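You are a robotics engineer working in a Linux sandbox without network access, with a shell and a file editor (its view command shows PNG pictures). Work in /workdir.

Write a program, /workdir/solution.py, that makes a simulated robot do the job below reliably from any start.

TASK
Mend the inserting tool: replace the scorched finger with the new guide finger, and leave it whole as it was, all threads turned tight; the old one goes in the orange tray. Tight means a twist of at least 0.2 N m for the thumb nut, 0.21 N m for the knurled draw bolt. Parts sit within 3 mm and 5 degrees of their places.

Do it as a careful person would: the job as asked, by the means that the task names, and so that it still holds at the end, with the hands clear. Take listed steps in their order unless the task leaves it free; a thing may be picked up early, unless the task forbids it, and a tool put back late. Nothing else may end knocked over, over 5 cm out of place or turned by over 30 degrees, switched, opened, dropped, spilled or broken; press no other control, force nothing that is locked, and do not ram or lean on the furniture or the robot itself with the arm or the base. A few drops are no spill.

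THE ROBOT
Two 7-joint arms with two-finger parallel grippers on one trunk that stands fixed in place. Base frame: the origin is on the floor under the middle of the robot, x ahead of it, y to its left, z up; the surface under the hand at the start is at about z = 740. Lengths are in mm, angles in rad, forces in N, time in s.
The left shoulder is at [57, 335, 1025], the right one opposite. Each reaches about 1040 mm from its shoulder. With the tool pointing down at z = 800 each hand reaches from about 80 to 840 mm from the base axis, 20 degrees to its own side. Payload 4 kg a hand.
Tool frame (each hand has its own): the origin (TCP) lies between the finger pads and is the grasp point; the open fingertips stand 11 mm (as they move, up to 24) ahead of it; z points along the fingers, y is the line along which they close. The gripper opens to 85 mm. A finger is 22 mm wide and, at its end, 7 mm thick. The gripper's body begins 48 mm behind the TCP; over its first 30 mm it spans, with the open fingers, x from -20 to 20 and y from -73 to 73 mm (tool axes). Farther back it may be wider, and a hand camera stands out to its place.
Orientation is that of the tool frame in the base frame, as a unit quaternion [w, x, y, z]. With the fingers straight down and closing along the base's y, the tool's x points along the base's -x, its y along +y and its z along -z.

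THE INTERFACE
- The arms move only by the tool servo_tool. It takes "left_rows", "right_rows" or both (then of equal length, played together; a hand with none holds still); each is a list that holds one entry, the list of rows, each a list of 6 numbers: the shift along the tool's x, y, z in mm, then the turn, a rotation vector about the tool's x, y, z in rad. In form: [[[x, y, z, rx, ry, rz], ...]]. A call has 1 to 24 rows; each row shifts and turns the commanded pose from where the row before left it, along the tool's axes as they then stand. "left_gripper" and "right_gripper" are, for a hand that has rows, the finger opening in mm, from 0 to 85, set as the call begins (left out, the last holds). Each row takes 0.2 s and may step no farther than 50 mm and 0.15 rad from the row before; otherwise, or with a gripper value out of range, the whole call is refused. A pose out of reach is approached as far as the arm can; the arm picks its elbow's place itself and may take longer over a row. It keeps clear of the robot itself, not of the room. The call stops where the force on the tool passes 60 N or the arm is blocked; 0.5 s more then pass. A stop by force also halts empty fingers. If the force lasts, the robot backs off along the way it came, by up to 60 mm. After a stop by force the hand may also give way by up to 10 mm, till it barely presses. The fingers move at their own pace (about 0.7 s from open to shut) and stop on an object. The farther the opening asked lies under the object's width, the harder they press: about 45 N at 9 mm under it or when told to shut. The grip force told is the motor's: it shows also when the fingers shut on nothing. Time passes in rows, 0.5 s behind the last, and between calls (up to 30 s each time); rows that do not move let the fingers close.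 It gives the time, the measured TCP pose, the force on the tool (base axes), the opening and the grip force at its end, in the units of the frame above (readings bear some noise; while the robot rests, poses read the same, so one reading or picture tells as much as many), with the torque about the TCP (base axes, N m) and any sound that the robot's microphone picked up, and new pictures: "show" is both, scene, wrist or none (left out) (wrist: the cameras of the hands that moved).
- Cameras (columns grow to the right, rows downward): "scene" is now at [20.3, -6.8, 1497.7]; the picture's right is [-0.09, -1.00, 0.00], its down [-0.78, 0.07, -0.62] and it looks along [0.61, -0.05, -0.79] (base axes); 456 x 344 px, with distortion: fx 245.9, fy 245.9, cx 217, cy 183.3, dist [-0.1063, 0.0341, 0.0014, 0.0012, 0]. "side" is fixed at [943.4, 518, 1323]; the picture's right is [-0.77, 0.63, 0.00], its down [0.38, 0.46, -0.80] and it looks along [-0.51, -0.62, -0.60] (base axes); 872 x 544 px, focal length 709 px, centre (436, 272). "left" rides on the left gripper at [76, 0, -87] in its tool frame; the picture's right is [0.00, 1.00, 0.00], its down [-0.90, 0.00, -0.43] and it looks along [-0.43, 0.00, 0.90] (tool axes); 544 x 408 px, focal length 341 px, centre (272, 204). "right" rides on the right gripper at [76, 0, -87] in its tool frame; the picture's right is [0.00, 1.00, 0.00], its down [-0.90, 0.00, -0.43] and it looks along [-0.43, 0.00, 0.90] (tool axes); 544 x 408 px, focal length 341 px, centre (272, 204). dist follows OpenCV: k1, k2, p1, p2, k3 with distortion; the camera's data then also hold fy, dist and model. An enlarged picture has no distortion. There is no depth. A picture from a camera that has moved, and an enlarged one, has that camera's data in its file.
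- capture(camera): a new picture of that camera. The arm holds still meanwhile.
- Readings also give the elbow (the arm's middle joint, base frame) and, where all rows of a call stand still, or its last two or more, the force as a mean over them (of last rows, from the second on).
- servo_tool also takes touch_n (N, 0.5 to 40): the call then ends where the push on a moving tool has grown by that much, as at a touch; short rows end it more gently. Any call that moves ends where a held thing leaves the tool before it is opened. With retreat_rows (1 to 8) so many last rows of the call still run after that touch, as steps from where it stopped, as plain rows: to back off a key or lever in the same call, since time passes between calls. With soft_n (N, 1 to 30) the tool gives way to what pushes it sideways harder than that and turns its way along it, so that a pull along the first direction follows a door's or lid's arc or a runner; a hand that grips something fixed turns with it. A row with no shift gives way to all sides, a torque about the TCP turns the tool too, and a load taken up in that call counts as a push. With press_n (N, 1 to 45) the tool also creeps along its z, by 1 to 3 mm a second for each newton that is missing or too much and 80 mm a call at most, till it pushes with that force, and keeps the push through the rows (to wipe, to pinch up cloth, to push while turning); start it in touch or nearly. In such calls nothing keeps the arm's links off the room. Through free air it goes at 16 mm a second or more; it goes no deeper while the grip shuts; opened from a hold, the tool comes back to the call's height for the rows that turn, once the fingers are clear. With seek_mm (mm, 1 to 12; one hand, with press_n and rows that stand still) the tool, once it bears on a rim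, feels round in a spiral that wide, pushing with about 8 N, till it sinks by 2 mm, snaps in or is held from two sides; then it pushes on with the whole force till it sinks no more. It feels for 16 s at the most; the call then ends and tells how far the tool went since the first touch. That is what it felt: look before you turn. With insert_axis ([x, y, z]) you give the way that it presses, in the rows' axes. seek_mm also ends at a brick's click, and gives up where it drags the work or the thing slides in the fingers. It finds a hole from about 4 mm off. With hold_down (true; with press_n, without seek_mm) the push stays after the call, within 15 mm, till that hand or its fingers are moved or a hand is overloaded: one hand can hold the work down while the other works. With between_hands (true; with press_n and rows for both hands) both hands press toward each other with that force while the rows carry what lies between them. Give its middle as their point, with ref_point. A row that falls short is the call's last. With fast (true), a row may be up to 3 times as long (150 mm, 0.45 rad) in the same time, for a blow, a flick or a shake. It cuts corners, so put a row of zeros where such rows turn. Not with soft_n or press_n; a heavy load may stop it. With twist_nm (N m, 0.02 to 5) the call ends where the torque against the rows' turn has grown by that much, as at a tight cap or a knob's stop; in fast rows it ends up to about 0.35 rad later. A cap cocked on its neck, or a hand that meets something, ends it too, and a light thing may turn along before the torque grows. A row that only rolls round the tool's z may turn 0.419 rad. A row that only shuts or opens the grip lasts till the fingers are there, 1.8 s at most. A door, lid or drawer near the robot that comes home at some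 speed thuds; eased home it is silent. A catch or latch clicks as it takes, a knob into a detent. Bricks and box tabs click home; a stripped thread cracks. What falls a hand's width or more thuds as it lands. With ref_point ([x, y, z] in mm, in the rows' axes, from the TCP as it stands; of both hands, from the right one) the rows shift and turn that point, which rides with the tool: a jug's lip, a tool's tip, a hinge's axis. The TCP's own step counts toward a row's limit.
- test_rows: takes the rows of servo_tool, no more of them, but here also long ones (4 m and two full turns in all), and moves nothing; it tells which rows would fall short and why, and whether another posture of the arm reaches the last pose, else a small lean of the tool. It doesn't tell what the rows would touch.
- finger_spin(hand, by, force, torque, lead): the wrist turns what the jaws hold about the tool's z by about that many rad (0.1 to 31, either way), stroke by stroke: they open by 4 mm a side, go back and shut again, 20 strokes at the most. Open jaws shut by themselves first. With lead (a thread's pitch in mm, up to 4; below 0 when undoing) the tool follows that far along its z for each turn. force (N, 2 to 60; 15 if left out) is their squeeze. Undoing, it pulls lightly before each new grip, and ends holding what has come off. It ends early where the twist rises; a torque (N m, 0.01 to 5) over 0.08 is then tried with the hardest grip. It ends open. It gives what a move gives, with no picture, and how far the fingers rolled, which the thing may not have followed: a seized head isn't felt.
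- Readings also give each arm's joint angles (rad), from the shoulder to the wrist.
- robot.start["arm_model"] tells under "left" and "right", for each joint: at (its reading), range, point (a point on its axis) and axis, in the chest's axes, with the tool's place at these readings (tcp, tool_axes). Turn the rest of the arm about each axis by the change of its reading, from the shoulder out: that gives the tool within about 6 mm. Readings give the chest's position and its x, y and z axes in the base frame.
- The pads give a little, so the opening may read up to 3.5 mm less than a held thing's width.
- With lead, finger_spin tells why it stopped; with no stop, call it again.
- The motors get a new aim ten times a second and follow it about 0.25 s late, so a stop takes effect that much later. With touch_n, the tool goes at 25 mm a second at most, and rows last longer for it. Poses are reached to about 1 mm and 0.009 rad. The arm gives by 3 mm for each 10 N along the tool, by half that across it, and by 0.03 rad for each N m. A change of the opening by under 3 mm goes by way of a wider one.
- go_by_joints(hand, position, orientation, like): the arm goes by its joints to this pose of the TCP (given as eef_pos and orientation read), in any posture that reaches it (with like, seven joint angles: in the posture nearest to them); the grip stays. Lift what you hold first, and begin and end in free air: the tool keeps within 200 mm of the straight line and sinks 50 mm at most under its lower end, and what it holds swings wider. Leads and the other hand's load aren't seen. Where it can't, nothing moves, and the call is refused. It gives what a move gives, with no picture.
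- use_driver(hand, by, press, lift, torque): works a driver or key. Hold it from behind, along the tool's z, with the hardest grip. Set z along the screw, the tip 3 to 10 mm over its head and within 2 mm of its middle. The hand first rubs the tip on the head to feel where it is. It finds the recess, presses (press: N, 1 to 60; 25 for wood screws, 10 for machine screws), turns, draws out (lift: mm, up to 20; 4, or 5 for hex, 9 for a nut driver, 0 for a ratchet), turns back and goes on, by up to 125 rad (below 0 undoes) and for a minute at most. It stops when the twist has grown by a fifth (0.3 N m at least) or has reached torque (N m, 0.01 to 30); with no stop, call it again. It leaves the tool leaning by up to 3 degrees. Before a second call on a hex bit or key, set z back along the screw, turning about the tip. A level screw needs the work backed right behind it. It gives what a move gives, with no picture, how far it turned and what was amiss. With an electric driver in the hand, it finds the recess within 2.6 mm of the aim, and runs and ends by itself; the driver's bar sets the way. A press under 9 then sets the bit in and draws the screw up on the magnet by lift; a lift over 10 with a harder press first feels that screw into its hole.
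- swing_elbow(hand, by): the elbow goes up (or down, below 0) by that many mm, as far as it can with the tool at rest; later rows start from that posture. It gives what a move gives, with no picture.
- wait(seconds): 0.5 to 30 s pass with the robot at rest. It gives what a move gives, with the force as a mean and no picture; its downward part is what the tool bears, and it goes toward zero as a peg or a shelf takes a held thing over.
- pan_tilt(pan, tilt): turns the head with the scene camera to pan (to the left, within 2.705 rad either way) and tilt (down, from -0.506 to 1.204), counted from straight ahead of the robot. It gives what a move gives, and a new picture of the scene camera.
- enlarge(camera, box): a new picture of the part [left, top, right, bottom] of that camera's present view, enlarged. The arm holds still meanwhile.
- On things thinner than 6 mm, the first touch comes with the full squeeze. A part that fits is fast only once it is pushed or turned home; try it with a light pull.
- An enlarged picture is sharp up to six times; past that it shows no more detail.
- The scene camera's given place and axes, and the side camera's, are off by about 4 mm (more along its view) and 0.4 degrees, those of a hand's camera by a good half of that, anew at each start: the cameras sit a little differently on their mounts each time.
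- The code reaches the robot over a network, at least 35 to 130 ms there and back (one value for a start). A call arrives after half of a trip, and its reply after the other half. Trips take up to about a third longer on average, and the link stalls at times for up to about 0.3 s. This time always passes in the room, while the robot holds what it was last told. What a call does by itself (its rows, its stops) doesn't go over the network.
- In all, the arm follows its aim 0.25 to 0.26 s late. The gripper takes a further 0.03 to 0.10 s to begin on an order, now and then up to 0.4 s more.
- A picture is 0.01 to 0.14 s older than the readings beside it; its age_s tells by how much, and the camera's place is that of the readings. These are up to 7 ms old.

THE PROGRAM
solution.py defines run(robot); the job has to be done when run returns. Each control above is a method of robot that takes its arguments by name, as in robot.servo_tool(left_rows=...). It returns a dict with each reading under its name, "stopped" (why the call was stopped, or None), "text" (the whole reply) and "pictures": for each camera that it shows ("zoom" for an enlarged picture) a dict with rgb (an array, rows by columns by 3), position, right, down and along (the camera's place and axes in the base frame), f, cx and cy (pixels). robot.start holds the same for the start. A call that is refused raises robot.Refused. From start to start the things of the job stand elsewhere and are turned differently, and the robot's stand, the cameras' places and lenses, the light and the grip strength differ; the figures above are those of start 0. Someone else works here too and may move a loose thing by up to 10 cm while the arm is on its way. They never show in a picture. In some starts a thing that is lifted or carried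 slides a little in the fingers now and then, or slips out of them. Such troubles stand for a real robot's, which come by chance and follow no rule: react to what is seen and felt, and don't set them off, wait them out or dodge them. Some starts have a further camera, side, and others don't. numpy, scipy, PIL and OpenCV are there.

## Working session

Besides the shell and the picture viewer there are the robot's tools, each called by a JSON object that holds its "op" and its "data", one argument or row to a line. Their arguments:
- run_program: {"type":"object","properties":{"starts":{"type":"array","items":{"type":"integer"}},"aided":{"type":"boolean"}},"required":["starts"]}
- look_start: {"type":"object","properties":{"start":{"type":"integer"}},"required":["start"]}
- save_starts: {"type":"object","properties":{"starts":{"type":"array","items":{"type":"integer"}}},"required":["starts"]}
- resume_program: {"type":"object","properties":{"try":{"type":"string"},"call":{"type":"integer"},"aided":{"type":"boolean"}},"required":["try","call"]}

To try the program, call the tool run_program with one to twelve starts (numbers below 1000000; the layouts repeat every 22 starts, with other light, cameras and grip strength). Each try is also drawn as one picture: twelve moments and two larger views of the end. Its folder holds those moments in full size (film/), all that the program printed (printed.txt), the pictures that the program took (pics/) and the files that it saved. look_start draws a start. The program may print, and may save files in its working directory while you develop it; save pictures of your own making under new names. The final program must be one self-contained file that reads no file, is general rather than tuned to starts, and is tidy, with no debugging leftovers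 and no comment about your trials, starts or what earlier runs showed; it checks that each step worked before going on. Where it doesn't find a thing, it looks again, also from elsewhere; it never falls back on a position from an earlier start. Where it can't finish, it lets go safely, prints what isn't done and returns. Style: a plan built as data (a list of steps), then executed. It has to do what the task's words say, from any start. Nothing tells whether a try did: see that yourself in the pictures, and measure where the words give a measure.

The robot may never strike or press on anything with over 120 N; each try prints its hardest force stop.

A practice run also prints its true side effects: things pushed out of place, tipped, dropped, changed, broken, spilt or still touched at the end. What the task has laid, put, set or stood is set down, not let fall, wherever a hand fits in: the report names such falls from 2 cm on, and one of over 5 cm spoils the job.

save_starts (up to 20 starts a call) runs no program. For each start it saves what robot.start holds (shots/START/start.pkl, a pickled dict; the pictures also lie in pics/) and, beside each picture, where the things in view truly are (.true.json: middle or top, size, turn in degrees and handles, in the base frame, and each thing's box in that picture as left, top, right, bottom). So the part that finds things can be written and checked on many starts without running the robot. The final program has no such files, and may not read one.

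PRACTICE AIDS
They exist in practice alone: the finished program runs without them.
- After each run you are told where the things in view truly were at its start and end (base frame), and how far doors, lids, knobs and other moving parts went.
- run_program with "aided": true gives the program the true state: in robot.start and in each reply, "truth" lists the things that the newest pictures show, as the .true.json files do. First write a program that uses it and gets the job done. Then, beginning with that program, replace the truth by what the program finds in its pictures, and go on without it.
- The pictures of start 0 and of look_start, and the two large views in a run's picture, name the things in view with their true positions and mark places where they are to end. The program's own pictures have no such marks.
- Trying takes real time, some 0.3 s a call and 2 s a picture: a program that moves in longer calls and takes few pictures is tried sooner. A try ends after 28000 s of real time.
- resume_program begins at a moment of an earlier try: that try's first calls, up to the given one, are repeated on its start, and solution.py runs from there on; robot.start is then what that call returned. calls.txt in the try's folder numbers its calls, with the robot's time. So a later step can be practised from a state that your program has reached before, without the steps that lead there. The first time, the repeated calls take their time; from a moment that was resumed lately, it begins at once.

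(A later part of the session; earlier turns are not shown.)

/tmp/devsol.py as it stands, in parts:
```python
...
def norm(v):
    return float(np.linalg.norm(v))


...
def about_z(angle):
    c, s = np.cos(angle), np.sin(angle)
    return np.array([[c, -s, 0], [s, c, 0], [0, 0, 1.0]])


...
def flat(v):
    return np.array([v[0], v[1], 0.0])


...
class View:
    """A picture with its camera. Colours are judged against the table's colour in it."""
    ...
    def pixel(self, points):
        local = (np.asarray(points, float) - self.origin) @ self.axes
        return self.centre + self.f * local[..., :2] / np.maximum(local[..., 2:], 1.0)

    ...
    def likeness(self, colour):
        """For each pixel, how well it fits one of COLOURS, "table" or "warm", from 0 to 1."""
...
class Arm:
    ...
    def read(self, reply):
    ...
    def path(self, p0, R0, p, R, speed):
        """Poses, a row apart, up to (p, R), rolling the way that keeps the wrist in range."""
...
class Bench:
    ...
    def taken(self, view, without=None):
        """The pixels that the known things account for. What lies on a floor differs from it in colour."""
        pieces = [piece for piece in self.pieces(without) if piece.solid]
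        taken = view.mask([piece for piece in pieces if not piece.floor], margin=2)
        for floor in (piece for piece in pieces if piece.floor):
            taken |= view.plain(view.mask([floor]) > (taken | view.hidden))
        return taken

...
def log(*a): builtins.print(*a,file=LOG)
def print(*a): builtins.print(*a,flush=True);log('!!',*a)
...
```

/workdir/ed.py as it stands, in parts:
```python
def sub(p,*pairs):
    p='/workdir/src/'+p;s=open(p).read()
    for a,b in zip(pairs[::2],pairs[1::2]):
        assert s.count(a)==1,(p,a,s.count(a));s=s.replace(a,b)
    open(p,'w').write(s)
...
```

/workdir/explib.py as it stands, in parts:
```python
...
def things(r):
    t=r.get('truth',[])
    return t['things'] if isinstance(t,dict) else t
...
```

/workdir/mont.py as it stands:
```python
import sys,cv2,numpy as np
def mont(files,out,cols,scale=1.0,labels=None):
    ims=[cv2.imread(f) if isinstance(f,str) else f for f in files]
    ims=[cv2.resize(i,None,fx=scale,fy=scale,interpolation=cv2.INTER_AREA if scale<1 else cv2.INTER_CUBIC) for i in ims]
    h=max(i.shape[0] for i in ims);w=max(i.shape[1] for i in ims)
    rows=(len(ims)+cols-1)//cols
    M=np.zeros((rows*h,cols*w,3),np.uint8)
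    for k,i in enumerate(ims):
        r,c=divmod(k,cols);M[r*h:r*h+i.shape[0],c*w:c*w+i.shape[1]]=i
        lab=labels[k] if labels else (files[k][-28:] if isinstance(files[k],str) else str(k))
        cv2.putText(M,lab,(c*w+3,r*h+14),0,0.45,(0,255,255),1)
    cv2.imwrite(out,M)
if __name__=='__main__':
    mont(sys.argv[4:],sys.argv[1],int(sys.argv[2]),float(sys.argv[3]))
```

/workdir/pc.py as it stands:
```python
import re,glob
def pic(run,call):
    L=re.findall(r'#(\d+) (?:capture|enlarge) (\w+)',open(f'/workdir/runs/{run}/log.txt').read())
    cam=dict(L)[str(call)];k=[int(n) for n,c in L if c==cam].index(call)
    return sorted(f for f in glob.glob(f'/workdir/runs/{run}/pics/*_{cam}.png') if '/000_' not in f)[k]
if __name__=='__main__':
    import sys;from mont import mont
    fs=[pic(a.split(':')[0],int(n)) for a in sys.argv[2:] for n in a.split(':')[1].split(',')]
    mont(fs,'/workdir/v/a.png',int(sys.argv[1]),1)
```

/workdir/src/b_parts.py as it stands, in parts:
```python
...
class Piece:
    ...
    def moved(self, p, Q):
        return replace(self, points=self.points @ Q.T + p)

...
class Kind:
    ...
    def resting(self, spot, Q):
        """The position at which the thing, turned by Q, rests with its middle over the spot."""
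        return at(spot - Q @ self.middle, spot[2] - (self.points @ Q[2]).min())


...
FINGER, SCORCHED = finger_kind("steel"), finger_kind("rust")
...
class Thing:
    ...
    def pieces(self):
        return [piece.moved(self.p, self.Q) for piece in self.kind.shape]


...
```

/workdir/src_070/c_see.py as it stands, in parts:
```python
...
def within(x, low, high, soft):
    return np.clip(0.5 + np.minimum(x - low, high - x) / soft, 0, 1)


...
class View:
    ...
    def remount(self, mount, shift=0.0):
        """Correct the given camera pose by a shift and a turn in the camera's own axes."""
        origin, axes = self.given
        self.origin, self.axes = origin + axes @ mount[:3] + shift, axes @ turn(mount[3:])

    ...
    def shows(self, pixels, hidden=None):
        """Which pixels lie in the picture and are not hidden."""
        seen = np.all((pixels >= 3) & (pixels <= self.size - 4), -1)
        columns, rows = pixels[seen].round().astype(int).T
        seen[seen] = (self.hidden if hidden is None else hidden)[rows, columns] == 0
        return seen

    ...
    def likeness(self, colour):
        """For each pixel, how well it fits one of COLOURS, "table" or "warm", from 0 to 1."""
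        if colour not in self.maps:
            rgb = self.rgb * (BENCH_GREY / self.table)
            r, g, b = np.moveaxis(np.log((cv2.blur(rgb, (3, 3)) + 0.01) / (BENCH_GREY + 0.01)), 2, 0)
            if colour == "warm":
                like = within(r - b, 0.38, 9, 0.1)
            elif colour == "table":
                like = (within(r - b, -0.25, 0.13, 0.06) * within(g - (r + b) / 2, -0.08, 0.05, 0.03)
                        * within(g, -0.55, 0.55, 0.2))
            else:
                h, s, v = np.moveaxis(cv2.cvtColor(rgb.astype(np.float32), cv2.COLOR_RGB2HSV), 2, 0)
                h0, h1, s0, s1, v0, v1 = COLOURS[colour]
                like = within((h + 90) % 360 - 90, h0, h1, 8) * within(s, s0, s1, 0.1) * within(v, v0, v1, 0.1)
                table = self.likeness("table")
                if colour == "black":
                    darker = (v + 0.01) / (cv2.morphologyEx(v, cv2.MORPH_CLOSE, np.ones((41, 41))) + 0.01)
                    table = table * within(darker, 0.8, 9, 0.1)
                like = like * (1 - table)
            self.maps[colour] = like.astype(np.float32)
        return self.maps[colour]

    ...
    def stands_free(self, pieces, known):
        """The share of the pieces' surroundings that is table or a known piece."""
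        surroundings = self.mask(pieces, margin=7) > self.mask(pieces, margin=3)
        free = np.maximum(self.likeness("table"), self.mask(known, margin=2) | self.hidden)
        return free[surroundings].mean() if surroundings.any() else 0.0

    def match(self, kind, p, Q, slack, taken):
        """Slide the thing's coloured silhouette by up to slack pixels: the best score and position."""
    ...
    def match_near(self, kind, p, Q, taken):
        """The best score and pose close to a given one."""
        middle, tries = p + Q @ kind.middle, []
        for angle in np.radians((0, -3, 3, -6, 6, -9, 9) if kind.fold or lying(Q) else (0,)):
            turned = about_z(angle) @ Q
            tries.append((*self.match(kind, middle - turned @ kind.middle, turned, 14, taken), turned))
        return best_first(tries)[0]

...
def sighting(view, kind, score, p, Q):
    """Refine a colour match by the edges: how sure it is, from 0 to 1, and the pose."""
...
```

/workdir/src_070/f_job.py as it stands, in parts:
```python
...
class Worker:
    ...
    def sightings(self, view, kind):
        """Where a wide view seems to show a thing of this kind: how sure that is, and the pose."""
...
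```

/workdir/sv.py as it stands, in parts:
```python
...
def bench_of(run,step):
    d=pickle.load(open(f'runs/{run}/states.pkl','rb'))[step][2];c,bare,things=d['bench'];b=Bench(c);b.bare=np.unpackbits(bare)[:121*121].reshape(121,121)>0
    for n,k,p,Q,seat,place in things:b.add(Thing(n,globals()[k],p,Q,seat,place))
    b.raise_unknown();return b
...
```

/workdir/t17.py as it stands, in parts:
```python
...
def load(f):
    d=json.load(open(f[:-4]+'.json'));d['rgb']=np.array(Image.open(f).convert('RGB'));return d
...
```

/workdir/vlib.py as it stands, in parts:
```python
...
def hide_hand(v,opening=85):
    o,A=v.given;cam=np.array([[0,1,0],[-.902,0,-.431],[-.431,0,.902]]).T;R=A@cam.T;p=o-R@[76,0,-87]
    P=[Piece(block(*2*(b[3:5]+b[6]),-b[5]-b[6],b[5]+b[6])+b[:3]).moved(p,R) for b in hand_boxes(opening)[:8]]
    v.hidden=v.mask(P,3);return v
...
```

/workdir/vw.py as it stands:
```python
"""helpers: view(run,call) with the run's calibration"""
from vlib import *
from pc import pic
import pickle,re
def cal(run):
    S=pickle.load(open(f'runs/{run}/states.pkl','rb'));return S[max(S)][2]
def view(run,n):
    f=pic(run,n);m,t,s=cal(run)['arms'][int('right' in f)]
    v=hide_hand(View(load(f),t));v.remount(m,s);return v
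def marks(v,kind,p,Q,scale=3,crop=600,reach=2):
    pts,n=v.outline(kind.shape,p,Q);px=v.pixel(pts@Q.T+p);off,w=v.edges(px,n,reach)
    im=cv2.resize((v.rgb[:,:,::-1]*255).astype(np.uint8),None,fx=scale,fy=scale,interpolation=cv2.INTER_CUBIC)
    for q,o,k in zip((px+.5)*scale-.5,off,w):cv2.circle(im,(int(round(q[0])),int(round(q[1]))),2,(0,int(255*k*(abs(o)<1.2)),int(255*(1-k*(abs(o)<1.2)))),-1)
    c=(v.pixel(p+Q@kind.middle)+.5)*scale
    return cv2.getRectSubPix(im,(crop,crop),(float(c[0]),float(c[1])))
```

{"op": "run_program", "data": {
  "starts": [144],
  "aided": false
}}

```text
start 144: the program ran to its end; ended at 1201 s after 554 calls; force stops 0; side effects: none; picture: runs/073_start144/film.png
truly, at the start (base frame, mm): guide finger middle [696.0, 53.0, 797.0], turned -135.0 degrees; guide finger middle [730.0, 62.0, 797.0], turned -15.0 degrees; guide finger middle [725.0, 81.0, 797.0], turned 45.0 degrees; guide finger middle [605.0, -124.0, 783.0], turned -135.0 degrees; guide finger middle [691.0, 72.0, 797.0], turned 165.0 degrees; clamp ring middle [711.0, 67.0, 784.0], turned -135.0 degrees; bronze stripper middle [711.0, 67.0, 814.0], turned -135.0 degrees; guide cap middle [711.0, 67.0, 839.0], turned -135.0 degrees; thumb nut middle [755.0, 111.0, 798.0], turned -135.0 degrees; thumb nut middle [667.0, 23.0, 799.0], turned -135.0 degrees; knurled draw bolt middle [711.0, 67.0, 818.0], turned -135.0 degrees; scorched finger middle [705.0, 86.0, 797.0], turned 105.0 degrees; orange tray top [435.0, -110.0, 744.0], turned -135.0 degrees; orange tray middle [435.0, -110.0, 755.0], turned -135.0 degrees; inserting tool leaflet middle [865.0, -212.0, 873.0], turned -142.0 degrees
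truly, at the end (base frame, mm): guide finger middle [697.0, 53.0, 797.0], turned -135.0 degrees; guide finger middle [716.0, 48.0, 797.0], turned -75.0 degrees; guide finger middle [730.0, 62.0, 797.0], turned -15.0 degrees; guide finger middle [725.0, 81.0, 797.0], turned 45.0 degrees; guide finger middle [705.0, 87.0, 797.0], turned 105.0 degrees; guide finger middle [691.0, 72.0, 797.0], turned 165.0 degrees; clamp ring middle [710.0, 67.0, 784.0], turned -135.0 degrees; bronze stripper middle [710.0, 67.0, 814.0], turned -127.0 degrees; guide cap middle [711.0, 68.0, 839.0], turned -135.0 degrees; thumb nut middle [755.0, 111.0, 798.0], turned 105.0 degrees; thumb nut middle [667.0, 23.0, 798.0], turned 16.0 degrees; knurled draw bolt middle [711.0, 67.0, 818.0], turned -24.0 degrees; scorched finger middle [432.0, -114.0, 747.0], turned -22.0 degrees; orange tray top [435.0, -110.0, 744.0], turned -135.0 degrees
The tool is mended.
```

```bash
cd /workdir && cat sv.py ld.py t12.py; ls runs/072_start141/pics | head -6; cat runs/072_start141/pics/361_right.json; grep -l "study new finger" runs/*/log.txt | tr '\n' ' '
```

```text
"""search cases from logs: (run, step, call of wide view, name, true centre)"""
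from vw import *
for _f in('d_arm','e_bench'):exec(open(f'/workdir/src/{_f}.py').read())
def bench_of(run,step):
    d=pickle.load(open(f'runs/{run}/states.pkl','rb'))[step][2];c,bare,things=d['bench'];b=Bench(c);b.bare=np.unpackbits(bare)[:121*121].reshape(121,121)>0
    for n,k,p,Q,seat,place in things:b.add(Thing(n,globals()[k],p,Q,seat,place))
    b.raise_unknown();return b
def cases(runs):
    out=[]
    for run in runs:
        L=open(f'runs/{run}/log.txt').read().split('\n');step=None;last=None;cur=None
        for i,l in enumerate(L):
            if l.startswith('=== '):step=int(l.split()[1])
            m=re.match(r'  #(\d+) capture (left|right)',l)
            if m:last=int(m[1])
            m=re.match(r'> recover (.*?) lost',l) or re.match(r'!! the (.*?) is not as it was left',l) or re.match(r'!! the fingers did not find the (.*?);',l)
            if m:cur=m[1]
            if l.startswith('> sighting') and cur:
                t=next((re.search(r'at \[(.*?)\] yaw (\S+) .* tilt (\d+)',x) for x in L[i:] if x.startswith('> located '+cur) and 'TRUE' in x),None)
                out.append((run,step,last,cur,t and np.array(eval(t[1])),t and (float(t[2]),int(t[3]))))
            if l.startswith('> located') and cur and cur in l:cur=None
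    return out
if __name__=='__main__':
    for c in cases(sorted(os.path.basename(r) for r in glob.glob('runs/03[34]_*'))):print(c)
import sys,re,pickle
from vlib import *
from pc import pic
def loads(run):
    log=open(f'runs/{run}/log.txt').read()
    for n,name,kind,side,hp,R,op,p,Q,mount,table,shift in pickle.load(open(f'runs/{run}/loads.pkl','rb')):
        m=re.search(rf'#{n} capture \w+ None\n((?:!!.*\n)*)> load (.*)',log)
        if not m:continue
        v=View(load(pic(run,n)),table);v.remount(mount,shift)
        boxes=hand_boxes(op)[:8]+[0,0,0,1,1,1,0];boxes[:,3:6]+=.7*boxes[:,6:]
        v.hidden=v.mask([Piece(block(2*dx,2*dy,z-dz,z+dz,x,y)).moved(hp,R) for x,y,z,dx,dy,dz,_ in boxes],margin=2)
        yield dict(n=n,name=name,kind=globals()[kind],hp=hp,R=R,op=op,p=p,Q=Q,v=v,alarm=m.group(1).strip(),truth=m.group(2),run=run)
if __name__=='__main__':
    ims=[]
    for run in sys.argv[2:]:
        for L in loads(run):
            if re.search(sys.argv[1],L['name']):
                print(L['n'],L['alarm'][-32:],L['truth'][:140]);ims.append(draw(L['v'],[(L['kind'].shape,L['p'],L['Q'])],2,380))
    mont(ims[:20],'v/a.png',5,1)
from t11 import *
def one(c):
    run,step,call,name,tp,ta=c
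    if run=='050_start68':tp=np.array([389,657,790.])
    if run=='051_start70' and name=='second nut':tp=np.array([643,87,762.])
    if tp is None:return None
    b=bench_of(run,step);th=b.things[name];th.place='lost';v=view(run,call);kind=th.kind;t=time.time();body=b.things["tool's body"]
    if not v.shows(v.pixel(body.p[None]))[0]:return
    masks=[v.mask([pc for pc in b.pieces() if pc.solid and not pc.floor],margin=2)]
    s=np.arange(-22,23,2.);shifts=np.array(list(itertools.product(s,s,(13.6,))))
    poses=[(kind.resting(body.p+70*heading(a),Q),Q) for a in around(12) for r in kind.rests for Q in kind.attitudes(r)]
    T=by_outline2([v],masks,kind,poses,shifts);out=[]
    for s,p,Q in T[:3]:
        su,p2,Q2=fit_pose([v],kind,p,Q)
        out.append(f"{s:.1f}/{su:.2f}@{norm(flat(p2+Q2@kind.middle-tp)):.0f}t{np.degrees(np.arccos(np.clip(Q2[2,2],-1,1))):.0f}")
    return f"{run[:3]}_{run[-2:]} {call} {name[:10]:10} r {norm(flat(tp-body.p)):.0f} t{ta and ta[1]} vis {int(v.shows(v.pixel(tp[None]))[0])} h {v.origin[2]-740:.0f} | "+'  '.join(out)+f' {time.time()-t:.0f}s'
if __name__=='__main__':
    from multiprocessing import Pool
    C=cases(sorted(os.path.basename(r) for g in sys.argv[1:] for r in glob.glob('runs/'+g+'_*')))
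    C=list({c[:3]:c for c in C}.values())
    with Pool(2) as P:
        for r in P.imap(one,C):
            if r:print(r,flush=True)
315_left.json
315_left.png
317_left.json
317_left.png
319_left.json
319_left.png
{"position": [579.2, 30.9, 1018.7], "right": [0.8641, 0.5034, -0.0004], "down": [0.5, -0.8583, 0.1157], "along": [0.0579, -0.1001, -0.9933], "f": 340.9, "cx": 272.0, "cy": 204.0, "age_s": 0.03}runs/034_start67/log.txt runs/034_start71/log.txt runs/050_start67/log.txt runs/050_start71/log.txt runs/068_start104/log.txt runs/069_start104/log.txt runs/072_start141/log.txt 
```

```bash
cd /workdir && cat vw.py vlib.py pc.py | head -70; for r in 034_start67 034_start71 050_start67 050_start71 068_start104 069_start104; do echo == $r; grep -n -E "^(===|> (study|from_two|located new|sighting)|!!)" runs/$r/log.txt | sed -n '/=== 14/,/=== 15/p' | cut -c1-170 | head -24; done
```

```text
"""helpers: view(run,call) with the run's calibration"""
from vlib import *
from pc import pic
import pickle,re
def cal(run):
    S=pickle.load(open(f'runs/{run}/states.pkl','rb'));return S[max(S)][2]
def view(run,n):
    f=pic(run,n);m,t,s=cal(run)['arms'][int('right' in f)]
    v=hide_hand(View(load(f),t));v.remount(m,s);return v
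def marks(v,kind,p,Q,scale=3,crop=600,reach=2):
    pts,n=v.outline(kind.shape,p,Q);px=v.pixel(pts@Q.T+p);off,w=v.edges(px,n,reach)
    im=cv2.resize((v.rgb[:,:,::-1]*255).astype(np.uint8),None,fx=scale,fy=scale,interpolation=cv2.INTER_CUBIC)
    for q,o,k in zip((px+.5)*scale-.5,off,w):cv2.circle(im,(int(round(q[0])),int(round(q[1]))),2,(0,int(255*k*(abs(o)<1.2)),int(255*(1-k*(abs(o)<1.2)))),-1)
    c=(v.pixel(p+Q@kind.middle)+.5)*scale
    return cv2.getRectSubPix(im,(crop,crop),(float(c[0]),float(c[1])))
import json,glob,sys,os,time
for _f in('a_geom','b_parts','c_see'):exec(open(f'/workdir/src/{_f}.py').read())
from mont import mont
np.set_printoptions(precision=2,suppress=True,linewidth=200)
def load(f):
    d=json.load(open(f[:-4]+'.json'));d['rgb']=cv2.imread(f)[:,:,::-1].copy()
    for k in('position','right','down','along'):d[k]=np.array(d[k])
    return d
def hide_hand(v,opening=85):
    o,A=v.given;cam=np.array([[0,1,0],[-.902,0,-.431],[-.431,0,.902]]).T;R=A@cam.T;p=o-R@[76,0,-87]
    P=[Piece(block(*2*(b[3:5]+b[6]),-b[5]-b[6],b[5]+b[6])+b[:3]).moved(p,R) for b in hand_boxes(opening)[:8]]
    v.hidden=v.mask(P,3);return v
def draw(v,items,scale=2,crop=None):
    im=cv2.resize((v.rgb[:,:,::-1]*255*np.where(v.hidden,0.6,1)[...,None]+v.hidden[...,None]*np.array([60,0,0])).clip(0,255).astype(np.uint8),None,fx=scale,fy=scale,interpolation=cv2.INTER_CUBIC)
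    allp=[]
    for shape,p,Q in items:
        pts,n=v.outline(shape,p,Q);px=(v.pixel(pts@Q.T+p)+0.5)*scale-0.5;allp.append(px)
        for q in px: cv2.circle(im,(int(round(q[0])),int(round(q[1]))),1 if scale>2 else 0,(0,255,0),-1)
    if crop and len(np.concatenate(allp)):
        c=np.concatenate(allp);c=((c.min(0)+c.max(0))/2).astype(int)
        im=cv2.getRectSubPix(im,(crop,crop),(float(c[0]),float(c[1])))
    return im
def truth(s,name):
    o=[]
    for f in glob.glob(f'/workdir/shots/{s%22}/pics/*.true.json'):
        o+=[t for t in json.load(open(f))['things'] if name in t['name'] and 'centre' in t]
    return o
import re,glob
def pic(run,call):
    L=re.findall(r'#(\d+) (?:capture|enlarge) (\w+)',open(f'/workdir/runs/{run}/log.txt').read())
    cam=dict(L)[str(call)];k=[int(n) for n,c in L if c==cam].index(call)
    return sorted(f for f in glob.glob(f'/workdir/runs/{run}/pics/*_{cam}.png') if '/000_' not in f)[k]
if __name__=='__main__':
    import sys;from mont import mont
    fs=[pic(a.split(':')[0],int(n)) for a in sys.argv[2:] for n in a.split(':')[1].split(',')]
    mont(fs,'/workdir/v/a.png',int(sys.argv[1]),1)
== 034_start67
== 034_start71
623:=== 14 bring ['clamp ring', 'tool'] call 427 t=825.0
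627:> sighting 0.58 [462.9  62.4 739.5] tilt 0 (match 0.88)
652:=== 15 bring ['second nut', 'tool'] call 444 t=850.4
== 050_start67
388:=== 14 bring ['new finger', 'tool'] call 272 t=570.4
392:> sighting 0.71 [ 615.3 -160.5  738.4] tilt 0 (match 0.81)
407:!! TEST drop new finger at [584.1 -76.6 880. ]
410:!! the new finger slipped out of the hand; trying again
417:> sighting 0.60 [591.3 -82.9 741.9] tilt 90 (match 0.64)
418:> sighting 0.27 [699.2 -58.8 745. ] tilt 93 (match 0.59)
419:> sighting 0.41 [651.1 175.8 741.9] tilt 90 (match 0.54)
420:> sighting 0.15 [580.8 -48.  741.9] tilt 90 (match 0.46)
421:> study new finger [ 620.9 -107.9  741.9] tilt 90
426:> from_two_sides 0.42 [591.1 -83.5 742.1] tilt 90 
427:> study new finger [659.  137.9 741.9] tilt 90
432:> from_two_sides 0.49 [655.6 151.4 746.6] tilt 93 
433:> located new finger table [655.6 151.4 746.6] TRUE-belief [-91.8 -53.6  52.6] at [572.0, 60.0, 797.0] yaw 30.0 (belief 102) tilt 0 (belief 93) 11s
454:!! FAILED step 14 bring ['new finger', 'tool'] call 298: Trouble neither hand can move the new finger
== 050_start71
388:=== 14 bring ['new finger', 'tool'] call 273 t=605.3
392:> sighting 0.72 [ 605.4 -124.3  740. ] tilt 0 (match 0.82)
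406:!! TEST drop new finger at [618.2 -97.7 897. ]
409:!! the new finger slipped out of the hand; trying again
416:> sighting 0.71 [577.4 -70.6 743.4] tilt 90 (match 0.85)
417:> sighting 0.39 [ 710.  -104.1  746.6] tilt 93 (match 0.66)
418:> sighting 0.06 [647.3  10.7 743.4] tilt 90 (match 0.40)
419:> sighting 0.12 [ 737.1 -278.9  743.4] tilt 90 (match 0.34)
420:> study new finger [590.7 -34.1 743.4] tilt 90
425:> from_two_sides 0.56 [578.5 -71.1 746.5] tilt 93 
426:> located new finger table [578.5 -71.1 746.5] TRUE-belief [-1.4 -0.3 -0.3] at [590.0, -35.0, 744.0] yaw -109.0 (belief -109) tilt 93 (belief 93) 7s
430:> sighting 0.69 [578.3 -70.7 746.5] tilt 93 (match 0.81)
431:> located new finger table [578.3 -70.7 746.5] TRUE-belief [-1.2 -0.8 -0.3] at [590.0, -35.0, 744.0] yaw -109.0 (belief -109) tilt 93 (belief 93) 2s
455:> sighting 0.58 [568.7 -88.5 746.6] tilt 93 (match 0.86)
456:> located new finger table [568.7 -88.5 746.6] TRUE-belief [-0.4  0.2 -0.4] at [543.0, -59.0, 744.0] yaw -49.0 (belief -49) tilt 93 (belief 93) 2s
481:> sighting 0.61 [567.1 -87.2 746.6] tilt 93 (match 0.87)
482:> located new finger table [567.1 -87.2 746.6] TRUE-belief [-0.3 -0.5 -0.4] at [542.0, -58.0, 744.0] yaw -50.0 (belief -50) tilt 93 (belief 93) 2s
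508:> sighting 0.61 [566.3 -86.7 746.6] tilt 93 (match 0.84)
509:> located new finger table [566.3 -86.7 746.6] TRUE-belief [-0.3 -0.6 -0.3] at [542.0, -57.0, 744.0] yaw -51.0 (belief -52) tilt 93 (belief 93) 2s
534:> sighting 0.60 [566.5 -87.3 746.6] tilt 93 (match 0.86)
535:> located new finger table [566.5 -87.3 746.6] TRUE-belief [-0.4 -0.  -0.4] at [542.0, -57.0, 744.0] yaw -51.0 (belief -52) tilt 93 (belief 93) 2s
560:> sighting 0.66 [566.1 -87.4 746.6] tilt 93 (match 0.86)
561:> located new finger table [566.1 -87.4 746.6] TRUE-belief [-0.3 -1.  -0.3] at [542.0, -58.0, 744.0] yaw -52.0 (belief -52) tilt 93 (belief 93) 2s
587:> sighting 0.64 [566.8 -87.1 746.6] tilt 93 (match 0.85)
== 068_start104
1:=== 14 bring ['new finger', 'tool'] call 255 t=0
5:> sighting 0.67 [ 604.1 -123.1  738.7] tilt 0 (match 0.83)
105:!! the new finger does not go in; gripping it anew
195:!! the new finger does not go in; gripping it anew
207:!! the place for the new finger is not as it was; choosing anew
217:!! the place for the new finger is not as it was; choosing anew
227:!! the place for the new finger is not as it was; choosing anew
237:!! the place for the new finger is not as it was; choosing anew
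248:!! the place for the new finger is not as it was; choosing anew
260:!! the place for the new finger is not as it was; choosing anew
272:!! the place for the new finger is not as it was; choosing anew
286:> sighting 0.09 [686.5 -27.3 755.8] tilt 90 (match 0.50)
287:> sighting 0.63 [656.  -66.4 742.2] tilt 90 (match 0.89)
288:> sighting 0.31 [ 769.9 -155.9  745.3] tilt 93 (match 0.58)
289:> sighting 0.05 [674.   68.4 742.2] tilt 90 (match 0.32)
290:> sighting 0.08 [646.7  89.8 742.2] tilt 90 (match 0.31)
291:> study new finger [693.5 -56.6 742.2] tilt 90
296:> from_two_sides 0.69 [729.6 -45.6 745.2] tilt 93 
297:> located new finger table [729.6 -45.6 745.2] TRUE-belief [ 0.6 -1.   1. ] at [693.0, -57.0, 744.0] yaw -164.0 (belief 16) tilt 93 (belief 93) 10s
301:> sighting 0.76 [729.5 -45.4 745.2] tilt 93 (match 0.83)
302:> located new finger table [729.5 -45.4 745.2] TRUE-belief [ 0.7 -1.2  1. ] at [693.0, -57.0, 744.0] yaw -164.0 (belief 16) tilt 93 (belief 93) 8s
328:> sighting 0.10 [663.5 -19.2 755.8] tilt 90 (match 0.50)
329:> sighting 0.43 [721.4 -42.  742.2] tilt 90 (match 0.92)
330:> sighting 0.27 [ 799.2 -124.8  745.3] tilt 93 (match 0.50)
== 069_start104
1:=== 14 bring ['new finger', 'tool'] call 255 t=0
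5:> sighting 0.66 [ 604.4 -123.1  738.7] tilt 0 (match 0.84)
105:!! the new finger does not go in; gripping it anew
194:!! the new finger does not go in; gripping it anew
210:> sighting 0.11 [609.9  45.9 755.8] tilt 90 (match 0.50)
211:> sighting 0.43 [467.2  69.  742.2] tilt 90 (match 0.87)
212:> sighting 0.15 [579.7 282.9 742.2] tilt 90 (match 0.32)
213:> sighting 0.04 [713.1 171.5 742.2] tilt 90 (match 0.31)
214:> sighting 0.13 [379.9  80.  742.2] tilt 90 (match 0.30)
215:> study new finger [457.8  31.4 742.2] tilt 90
220:> from_two_sides 0.66 [448.   -3.8 745.4] tilt 93 
221:> located new finger table [448.   -3.8 745.4] TRUE-belief [ 0.6 -1.7  0.8] at [458.0, 32.0, 744.0] yaw 76.0 (belief -104) tilt 93 (belief 93) 14s
225:> sighting 0.35 [447.9  -4.5 745.4] tilt 93 (match 0.73)
226:> located new finger table [447.9  -4.5 745.4] TRUE-belief [ 0.7 -1.   0.8] at [458.0, 32.0, 744.0] yaw 76.0 (belief -104) tilt 93 (belief 93) 2s
249:=== 15 check_stands ['new finger'] call 401 t=766.4
```

```bash
cd /workdir && cat > t20.py <<'EOF'
from sv import *
import glob
T=[]
for f in glob.glob('runs/0[3-7]*/states.pkl'):
    S=pickle.load(open(f,'rb'))
    if S:
        for m,t,s in S[max(S)][2]['arms']:
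            if t is not None:T.append((*t,int(f.split('start')[1].split('/')[0])))
T=np.array(sorted(set(map(tuple,np.round(T,2))),key=lambda t:-t[1]));print(len(T));print(T[:8]);print(np.percentile(T[:,1],[0,10,50,90,100]))
from PIL import Image
ims=[]
for n in (305,307,317):
    f=pic('072_start141',n);d=load(f)
    tab=np.median(d['rgb'][150:250,20:100].reshape(-1,3),0)/255 if 0 else None
    v=hide_hand(View(d,TAB if 'TAB' in globals() else None));TAB=v.table;print(n,v.table)
    px=v.pixel(np.array([[584,25,745.]]))[0].round().astype(int)
    if n!=307:print(v.rgb[px[1],px[0]-8:px[0]+9:2].round(2).tolist())
    ims+= [d['rgb'][:,:,::-1],np.uint8(np.dstack([v.likeness('table')]*3)*255),np.uint8(np.dstack([v.likeness('steel')]*3)*255)]
mont(ims,'v/a.png',3,0.85)
EOF
python3 t20.py
```

```text
76
[[  0.53   0.57   0.62 130.  ]
 [  0.49   0.55   0.6   78.  ]
 [  0.52   0.54   0.56  66.  ]
 [  0.48   0.54   0.6   64.  ]
 [  0.52   0.54   0.58  85.  ]
 [  0.51   0.54   0.56  66.  ]
 [  0.49   0.54   0.6  131.  ]
 [  0.51   0.53   0.56  66.  ]]
[0.33 0.4  0.45 0.53 0.57]
305 [0.64 0.68 0.71]
[[0.5899999737739563, 0.6200000047683716, 0.6399999856948853], [0.7200000286102295, 0.7200000286102295, 0.7400000095367432], [1.0, 1.0, 1.0], [1.0, 1.0, 1.0], [1.0, 1.0, 1.0], [1.0, 1.0, 1.0], [0.7699999809265137, 0.7699999809265137, 0.7799999713897705], [0.550000011920929, 0.5699999928474426, 0.6000000238418579], [0.5799999833106995, 0.6100000143051147, 0.6499999761581421]]
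307 [0.64 0.68 0.71]
317 [0.64 0.68 0.71]
[[0.5799999833106995, 0.6200000047683716, 0.6499999761581421], [0.5400000214576721, 0.5799999833106995, 0.6000000238418579], [0.5, 0.5299999713897705, 0.550000011920929], [0.6499999761581421, 0.6600000262260437, 0.6700000166893005], [0.9900000095367432, 0.9900000095367432, 0.9900000095367432], [1.0, 1.0, 1.0], [0.9800000190734863, 0.9800000190734863, 0.9800000190734863], [0.6000000238418579, 0.6100000143051147, 0.6200000047683716], [0.5099999904632568, 0.5299999713897705, 0.550000011920929]]
```

View /workdir/v/a.png

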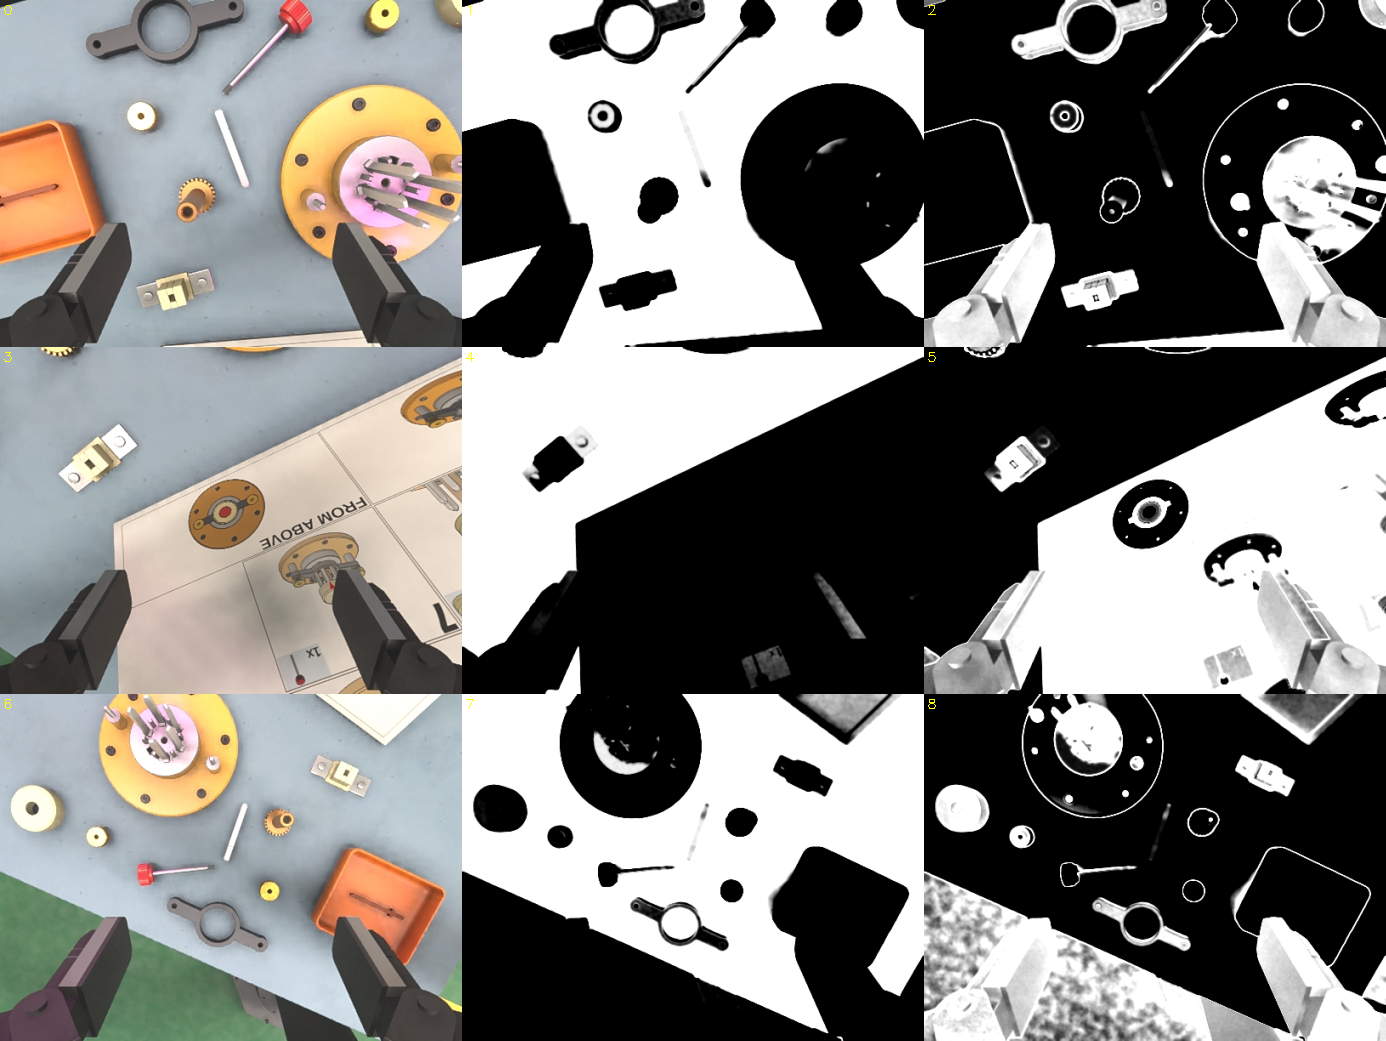

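```bash
cd /workdir && python3 - <<'EOF'
from ed import sub
sub('c_see.py',
'''                        * within(g, -0.55, 0.55, 0.2))
''','''                        * within(g, -0.55, 0.55, 0.2) * within(self.rgb.min(2), -1, 0.86, 0.06))
''')
EOF
cat > t21.py <<'EOF'
"""ordinary looks at a higher exposure"""
from sv import *
def gview(run,n,level):
    f=pic(run,n);m,t,s=cal(run)['arms'][int('right' in f)];d=load(f);g=level/t[1] if level else 1
    d['rgb']=np.clip(d['rgb']*g,0,255)
    v=hide_hand(View(d,(t*g).astype(np.float32)));v.remount(m,s);return v
def one(run):
    L=open(f'runs/{run}/log.txt').read().split('\n');out=[]
    for i,l in enumerate(L):
        if l.startswith('=== '):step=int(l.split()[1])
        m=re.match(r'  #(\d+) capture (left|right)',l)
        if m:last=int(m[1])
        m=re.match(r'> located (.*?) table \[(.*?)\]',l)
        if m and L[i-1].startswith('> sighting') and 'capture' in L[i-2]:
            b=bench_of(run,step);th=b.things[m[1]]
            if th.place!='table':continue
            r=[]
            for level in (0,0.7):
                v=gview(run,last,level);s,p,Q=sighting(v,th.kind,*v.match_near(th.kind,th.p,th.Q,b.taken(v,th)));r.append((s,p))
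            out.append(f"{m[1].split()[-1][:5]} {r[0][0]:.2f}/{r[1][0]:.2f}/{norm(r[0][1]-r[1][1]):.1f}")
    return run+' '+' | '.join(out)
if __name__=='__main__':
    from multiprocessing import Pool
    R=[os.path.basename(r) for g in sys.argv[1:] for r in sorted(glob.glob('runs/'+g+'_*')) if os.path.exists(r+'/log.txt')]
    with Pool(2) as P:
        for r in P.imap(one,R):print(r,flush=True)
EOF
for r in runs/*/; do grep -q "^=== 2[45] " $r/log.txt 2>/dev/null && grep -q "^=== 1 " $r/log.txt && echo -n "$(basename $r) "; done
```

```text
035_start72 035_start73 035_start76 035_start79 036_start80 036_start81 036_start82 036_start83 036_start84 036_start85 036_start86 036_start87 036_start88 036_start89 036_start90 036_start91 053_start104 053_start108 053_start114 
```

```bash
cd /workdir && export OMP_NUM_THREADS=1; timeout 200 python3 t21.py 036 053
```

```text
036_start80 holde 0.74/0.74/0.1 | ring 0.54/0.56/0.1 | nut 0.53/0.00/0.2 | nut 0.63/0.38/0.5 | strip 0.58/0.40/0.0 | cap 0.84/0.59/0.1 | bolt 0.52/0.58/0.2
036_start81 holde 0.62/0.42/0.4 | ring 0.49/0.64/0.0 | nut 0.50/0.52/0.1 | nut 0.55/0.42/0.4 | strip 0.50/0.54/0.0 | cap 0.75/0.69/0.1 | bolt 0.42/0.41/1.3
036_start82 holde 0.68/0.57/0.2 | ring 0.50/0.67/0.0 | nut 0.63/0.47/0.6 | nut 0.61/0.51/0.3 | strip 0.59/0.47/0.0 | cap 0.71/0.68/0.2 | bolt 0.50/0.52/0.1
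036_start83 holde 0.69/0.49/0.4 | ring 0.68/0.77/0.0 | nut 0.64/0.35/0.6 | nut 0.00/0.00/0.0 | nut 0.00/0.00/0.0 | nut 0.60/0.45/0.2 | strip 0.61/0.46/0.1 | cap 0.73/0.78/0.0 | bolt 0.57/0.52/0.1
036_start84 holde 0.67/0.62/0.1 | ring 0.42/0.49/0.1 | nut 0.53/0.19/0.3 | nut 0.61/0.38/0.5 | strip 0.64/0.45/0.0 | cap 0.76/0.63/0.1 | bolt 0.44/0.46/0.1
036_start85 holde 0.58/0.52/0.1 | ring 0.74/0.75/0.0 | nut 0.60/0.00/6.8 | nut 0.52/0.00/7.0 | strip 0.57/0.48/0.0 | cap 0.82/0.33/0.1 | bolt 0.34/0.38/1.9
036_start86 holde 0.44/0.41/0.1 | ring 0.53/0.61/0.1 | nut 0.55/0.35/0.7 | nut 0.58/0.55/0.0 | strip 0.53/0.44/0.1 | cap 0.82/0.65/0.1 | bolt 0.45/0.47/0.2
036_start87 holde 0.57/0.34/1.0 | ring 0.39/0.52/0.0 | nut 0.54/0.37/0.6 | nut 0.61/0.57/0.1 | strip 0.50/0.49/0.1 | cap 0.64/0.59/0.3 | bolt 0.31/0.33/0.3
036_start88 holde 0.62/0.61/0.2 | ring 0.68/0.72/0.0 | ring 0.04/0.05/0.0 | nut 0.58/0.57/0.2 | nut 0.58/0.58/0.0 | strip 0.59/0.38/0.1 | cap 0.77/0.48/0.1 | bolt 0.43/0.44/0.3
036_start89 holde 0.65/0.56/0.1 | ring 0.71/0.76/0.0 | nut 0.66/0.66/0.0 | nut 0.64/0.63/0.0 | strip 0.59/0.39/0.1 | cap 0.83/0.00/1.1 | bolt 0.38/0.38/2.1
036_start90 holde 0.73/0.59/0.1 | ring 0.57/0.67/0.0 | nut 0.61/0.61/0.0 | nut 0.60/0.59/0.6 | strip 0.56/0.49/0.1 | cap 0.72/0.78/0.0 | bolt 0.35/0.39/0.1
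036_start91 holde 0.59/0.43/0.0 | ring 0.44/0.58/0.0 | nut 0.59/0.56/0.1 | nut 0.53/0.00/0.5 | strip 0.49/0.40/0.2 | cap 0.67/0.61/0.1 | bolt 0.49/0.49/0.1
053_start104 holde 0.65/0.49/0.2 | ring 0.36/0.47/0.2 | nut 0.59/0.33/0.5 | nut 0.57/0.36/0.3 | strip 0.54/0.52/0.2 | cap 0.68/0.59/0.1 | bolt 0.41/0.42/2.1
053_start108 holde 0.41/0.39/0.9 | ring 0.49/0.56/0.1 | nut 0.62/0.41/0.6 | nut 0.58/0.56/0.0 | strip 0.62/0.41/0.1 | cap 0.79/0.56/0.1 | bolt 0.39/0.42/0.2
053_start114 holde 0.60/0.59/0.0 | ring 0.47/0.58/0.1 | nut 0.43/0.00/0.3 | nut 0.46/0.00/6.4 | strip 0.58/0.36/0.1 | cap 0.72/0.49/0.1 | bolt 0.38/0.39/2.8 | bolt 0.00/0.00/0.0
053_start115 holde 0.67/0.63/0.0 | ring 0.38/0.45/0.4
```

```bash
cd /workdir && python3 - <<'EOF'
from ed import sub
sub('c_see.py',
'''                        * within(g, -0.55, 0.55, 0.2) * within(self.rgb.min(2), -1, 0.86, 0.06))
''','''                        * within(g, -0.55, 0.55, 0.2) * (1 - burnt_out))
''',
'''            if colour == "warm":
''','''            burnt_out = within(self.rgb[..., :2].min(2), 0.9, 2, 0.08)
            if colour == "warm":
''',
'''                like = like * (1 - table)
''','''                like = np.maximum(like * (1 - table), 0.75 * burnt_out * (colour in ("brass", "cream")))
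''')
EOF
export OMP_NUM_THREADS=1; timeout 200 python3 t21.py 036 053 | sed 's/holde/h/; s/ ring [^|]*|//g; s/ strip [^|]*|//; s/| bolt.*//'
cat > t22.py <<'EOF'
"""wide searches for the finger"""
from sv import *
exec(open('/workdir/src/f_job.py').read())
class W(Worker):
    def __init__(s,b):s.bench=b;s.body=b.things["tool's body"]
def bench072():
    b=bench_of('071_start141',14);T=b.things
    for n,xy,yaw in (('clamp ring',(478,89),-135),('stripper',(577,-29),0),('guide cap',(697,250),0),('first nut',(639,191),0),('second nut',(499,11),0),('draw bolt',(561,108),76)):
        t=T[n];t.Q=about_z(np.radians(yaw))@t.kind.rests[0];t.p=t.kind.resting(np.array([*xy,740.3]),t.Q)
    return b
def view072(n):
    f=pic('072_start141',n)
    if 'left' in f:m,t,s=cal('071_start141')['arms'][0]
    else:m,t,s=np.r_[-1.3,-.7,-.3,np.radians([.3,.2,-.2])],np.float32([.64,.68,.71]),np.array([1.7,.5,0])
    v=hide_hand(View(load(f),t));v.remount(m,s);return v
def wide_calls(run):
    L=open(f'runs/{run}/log.txt').read().split('\n');out=[]
    for i,l in enumerate(L):
        m=re.match(r'  #(\d+) capture (left|right)',l)
        if m and L[i+1].startswith('> sighting') and L[i+2].startswith('> sighting'):out.append(int(m[1]))
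    return out
def one(c):
    run,n,tp=c
    b=bench072() if run[:3]=='072' else bench_of(run,14);v=view072(n) if run[:3]=='072' else view(run,n)
    b.things['new finger'].place='lost';w=W(b);out=[]
    for s,p,Q in w.sightings(v,FINGER):
        mid=p+Q@FINGER.middle;out.append(f"{s:.2f}@{norm(flat(mid)-[*tp,0]):.0f} f{v.stands_free([pc.moved(p,Q) for pc in FINGER.shape],b.pieces()):.2f}")
    return f"{run[:3]} {n} vis {int(v.shows(v.pixel(np.array([[*tp,745.]])))[0])} "+' | '.join(out)
if __name__=='__main__':
    from multiprocessing import Pool
    C=[('072_start141',n,(729,13) if n<280 else (584,25) if n<450 else (589,32)) for n in wide_calls('072_start141')][:16]
    for r,tp in (('050_start67',(621,-108)),('050_start71',(590,-35)),('068_start104',(693,-57)),('069_start104',(458,32))):C+=[(r,wide_calls(r)[0],tp)]
    with Pool(2) as P:
        for r in P.imap(one,C):print(r,flush=True)
EOF
timeout 250 python3 t22.py
```

```text
036_start80 h 0.74/0.74/0.1 | nut 0.55/0.47/0.3 | nut 0.63/0.51/0.5 | cap 0.84/0.73/0.1 
036_start81 h 0.62/0.43/0.4 | nut 0.50/0.52/0.1 | nut 0.55/0.43/0.4 | cap 0.75/0.70/0.1 
036_start82 h 0.68/0.57/0.2 | nut 0.63/0.50/0.6 | nut 0.61/0.51/0.3 | cap 0.71/0.70/0.2 
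036_start83 h 0.69/0.52/0.4 | nut 0.64/0.48/0.6 | nut 0.00/0.00/0.0 | nut 0.00/0.00/0.0 | nut 0.60/0.51/0.2 | cap 0.73/0.78/0.0 
036_start84 h 0.67/0.62/0.1 | nut 0.57/0.41/0.5 | nut 0.61/0.51/0.5 | cap 0.76/0.69/0.1 
036_start85 h 0.58/0.51/0.1 | nut 0.62/0.44/0.7 | nut 0.55/0.44/0.4 | cap 0.82/0.65/0.1 
036_start86 h 0.44/0.41/0.1 | nut 0.55/0.48/0.7 | nut 0.58/0.55/0.0 | cap 0.82/0.70/0.1 
036_start87 h 0.57/0.37/1.0 | nut 0.54/0.44/0.6 | nut 0.61/0.57/0.1 | cap 0.64/0.61/0.3 
036_start88 h 0.62/0.62/0.2 | nut 0.58/0.57/0.2 | nut 0.58/0.58/0.0 | cap 0.77/0.64/0.1 
036_start89 h 0.65/0.56/0.1 | nut 0.66/0.66/0.0 | nut 0.64/0.63/0.0 | cap 0.83/0.66/0.1 
036_start90 h 0.73/0.64/0.1 | nut 0.61/0.61/0.0 | nut 0.60/0.62/0.6 | cap 0.72/0.78/0.0 
036_start91 h 0.59/0.48/0.0 | nut 0.59/0.56/0.1 | nut 0.53/0.43/0.7 | cap 0.67/0.67/0.1 
053_start104 h 0.65/0.51/0.2 | nut 0.59/0.47/0.5 | nut 0.57/0.48/0.3 | cap 0.68/0.62/0.1 
053_start108 h 0.41/0.39/0.9 | nut 0.62/0.49/0.6 | nut 0.58/0.56/0.0 | cap 0.79/0.64/0.1 
053_start114 h 0.60/0.59/0.0 | nut 0.43/0.43/0.2 | nut 0.46/0.45/0.2 | cap 0.72/0.62/0.1 
053_start115 h 0.67/0.63/0.0 | ring 0.38/0.45/0.4
072 261 vis 1 0.57@3 f1.00 | 0.41@127 f0.77 | 0.33@159 f0.45 | 0.31@2 f1.00 | 0.31@135 f0.45
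072 305 vis 1 0.55@202 f0.76 | 0.49@201 f0.86 | 0.43@2 f1.00 | 0.31@210 f0.68
072 317 vis 1 0.42@2 f1.00 | 0.19@308 f0.58 | 0.15@284 f0.49 | 0.14@198 f0.59
072 327 vis 1 0.60@211 f0.83 | 0.42@1 f1.00 | 0.15@214 f1.00 | 0.14@228 f0.88
072 334 vis 1 0.62@4 f1.00 | 0.38@200 f0.66 | 0.32@350 f0.72 | 0.21@47 f1.00
072 346 vis 1 0.43@297 f0.46 | 0.41@198 f0.46 | 0.40@1 f1.00
072 422 vis 1 0.29@1 f1.00 | 0.28@182 f0.85 | 0.23@189 f0.51
072 436 vis 1 0.56@9 f0.94 | 0.17@191 f0.48 | 0.15@210 f0.52
072 446 vis 1 0.47@10 f1.00 | 0.27@198 f0.44 | 0.27@185 f0.85 | 0.25@302 f0.57
072 456 vis 1 0.56@2 f1.00 | 0.35@182 f0.91 | 0.29@210 f0.67 | 0.21@203 f0.47
072 545 vis 0 0.30@200 f0.45 | 0.26@195 f0.82 | 0.25@225 f0.47 | 0.17@88 f0.98
072 555 vis 1 0.36@200 f0.46 | 0.26@205 f0.51 | 0.23@2 f1.00 | 0.16@197 f0.79
072 570 vis 1 0.25@198 f0.70 | 0.25@199 f0.49 | 0.22@1 f1.00 | 0.14@52 f1.00
072 578 vis 1 0.55@2 f1.00 | 0.44@212 f0.67 | 0.27@204 f0.51 | 0.19@206 f0.60
072 588 vis 1 0.51@1 f1.00 | 0.28@200 f0.53 | 0.28@298 f0.58 | 0.17@186 f0.58
072 600 vis 1 0.55@2 f1.00 | 0.51@203 f0.76 | 0.43@203 f0.74 | 0.35@215 f0.63
050 17 vis 0 0.40@218 f0.48 | 0.19@726 f0.89 | 0.16@487 f0.45 | 0.15@573 f0.44
050 17 vis 0 0.24@546 f0.66 | 0.20@481 f0.59 | 0.17@766 f0.77
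068 421 vis 0 0.34@130 f0.24 | 0.22@55 f1.00 | 0.17@231 f0.53 | 0.15@262 f0.39
069 380 vis 1 0.25@116 f0.46 | 0.16@142 f0.47
```

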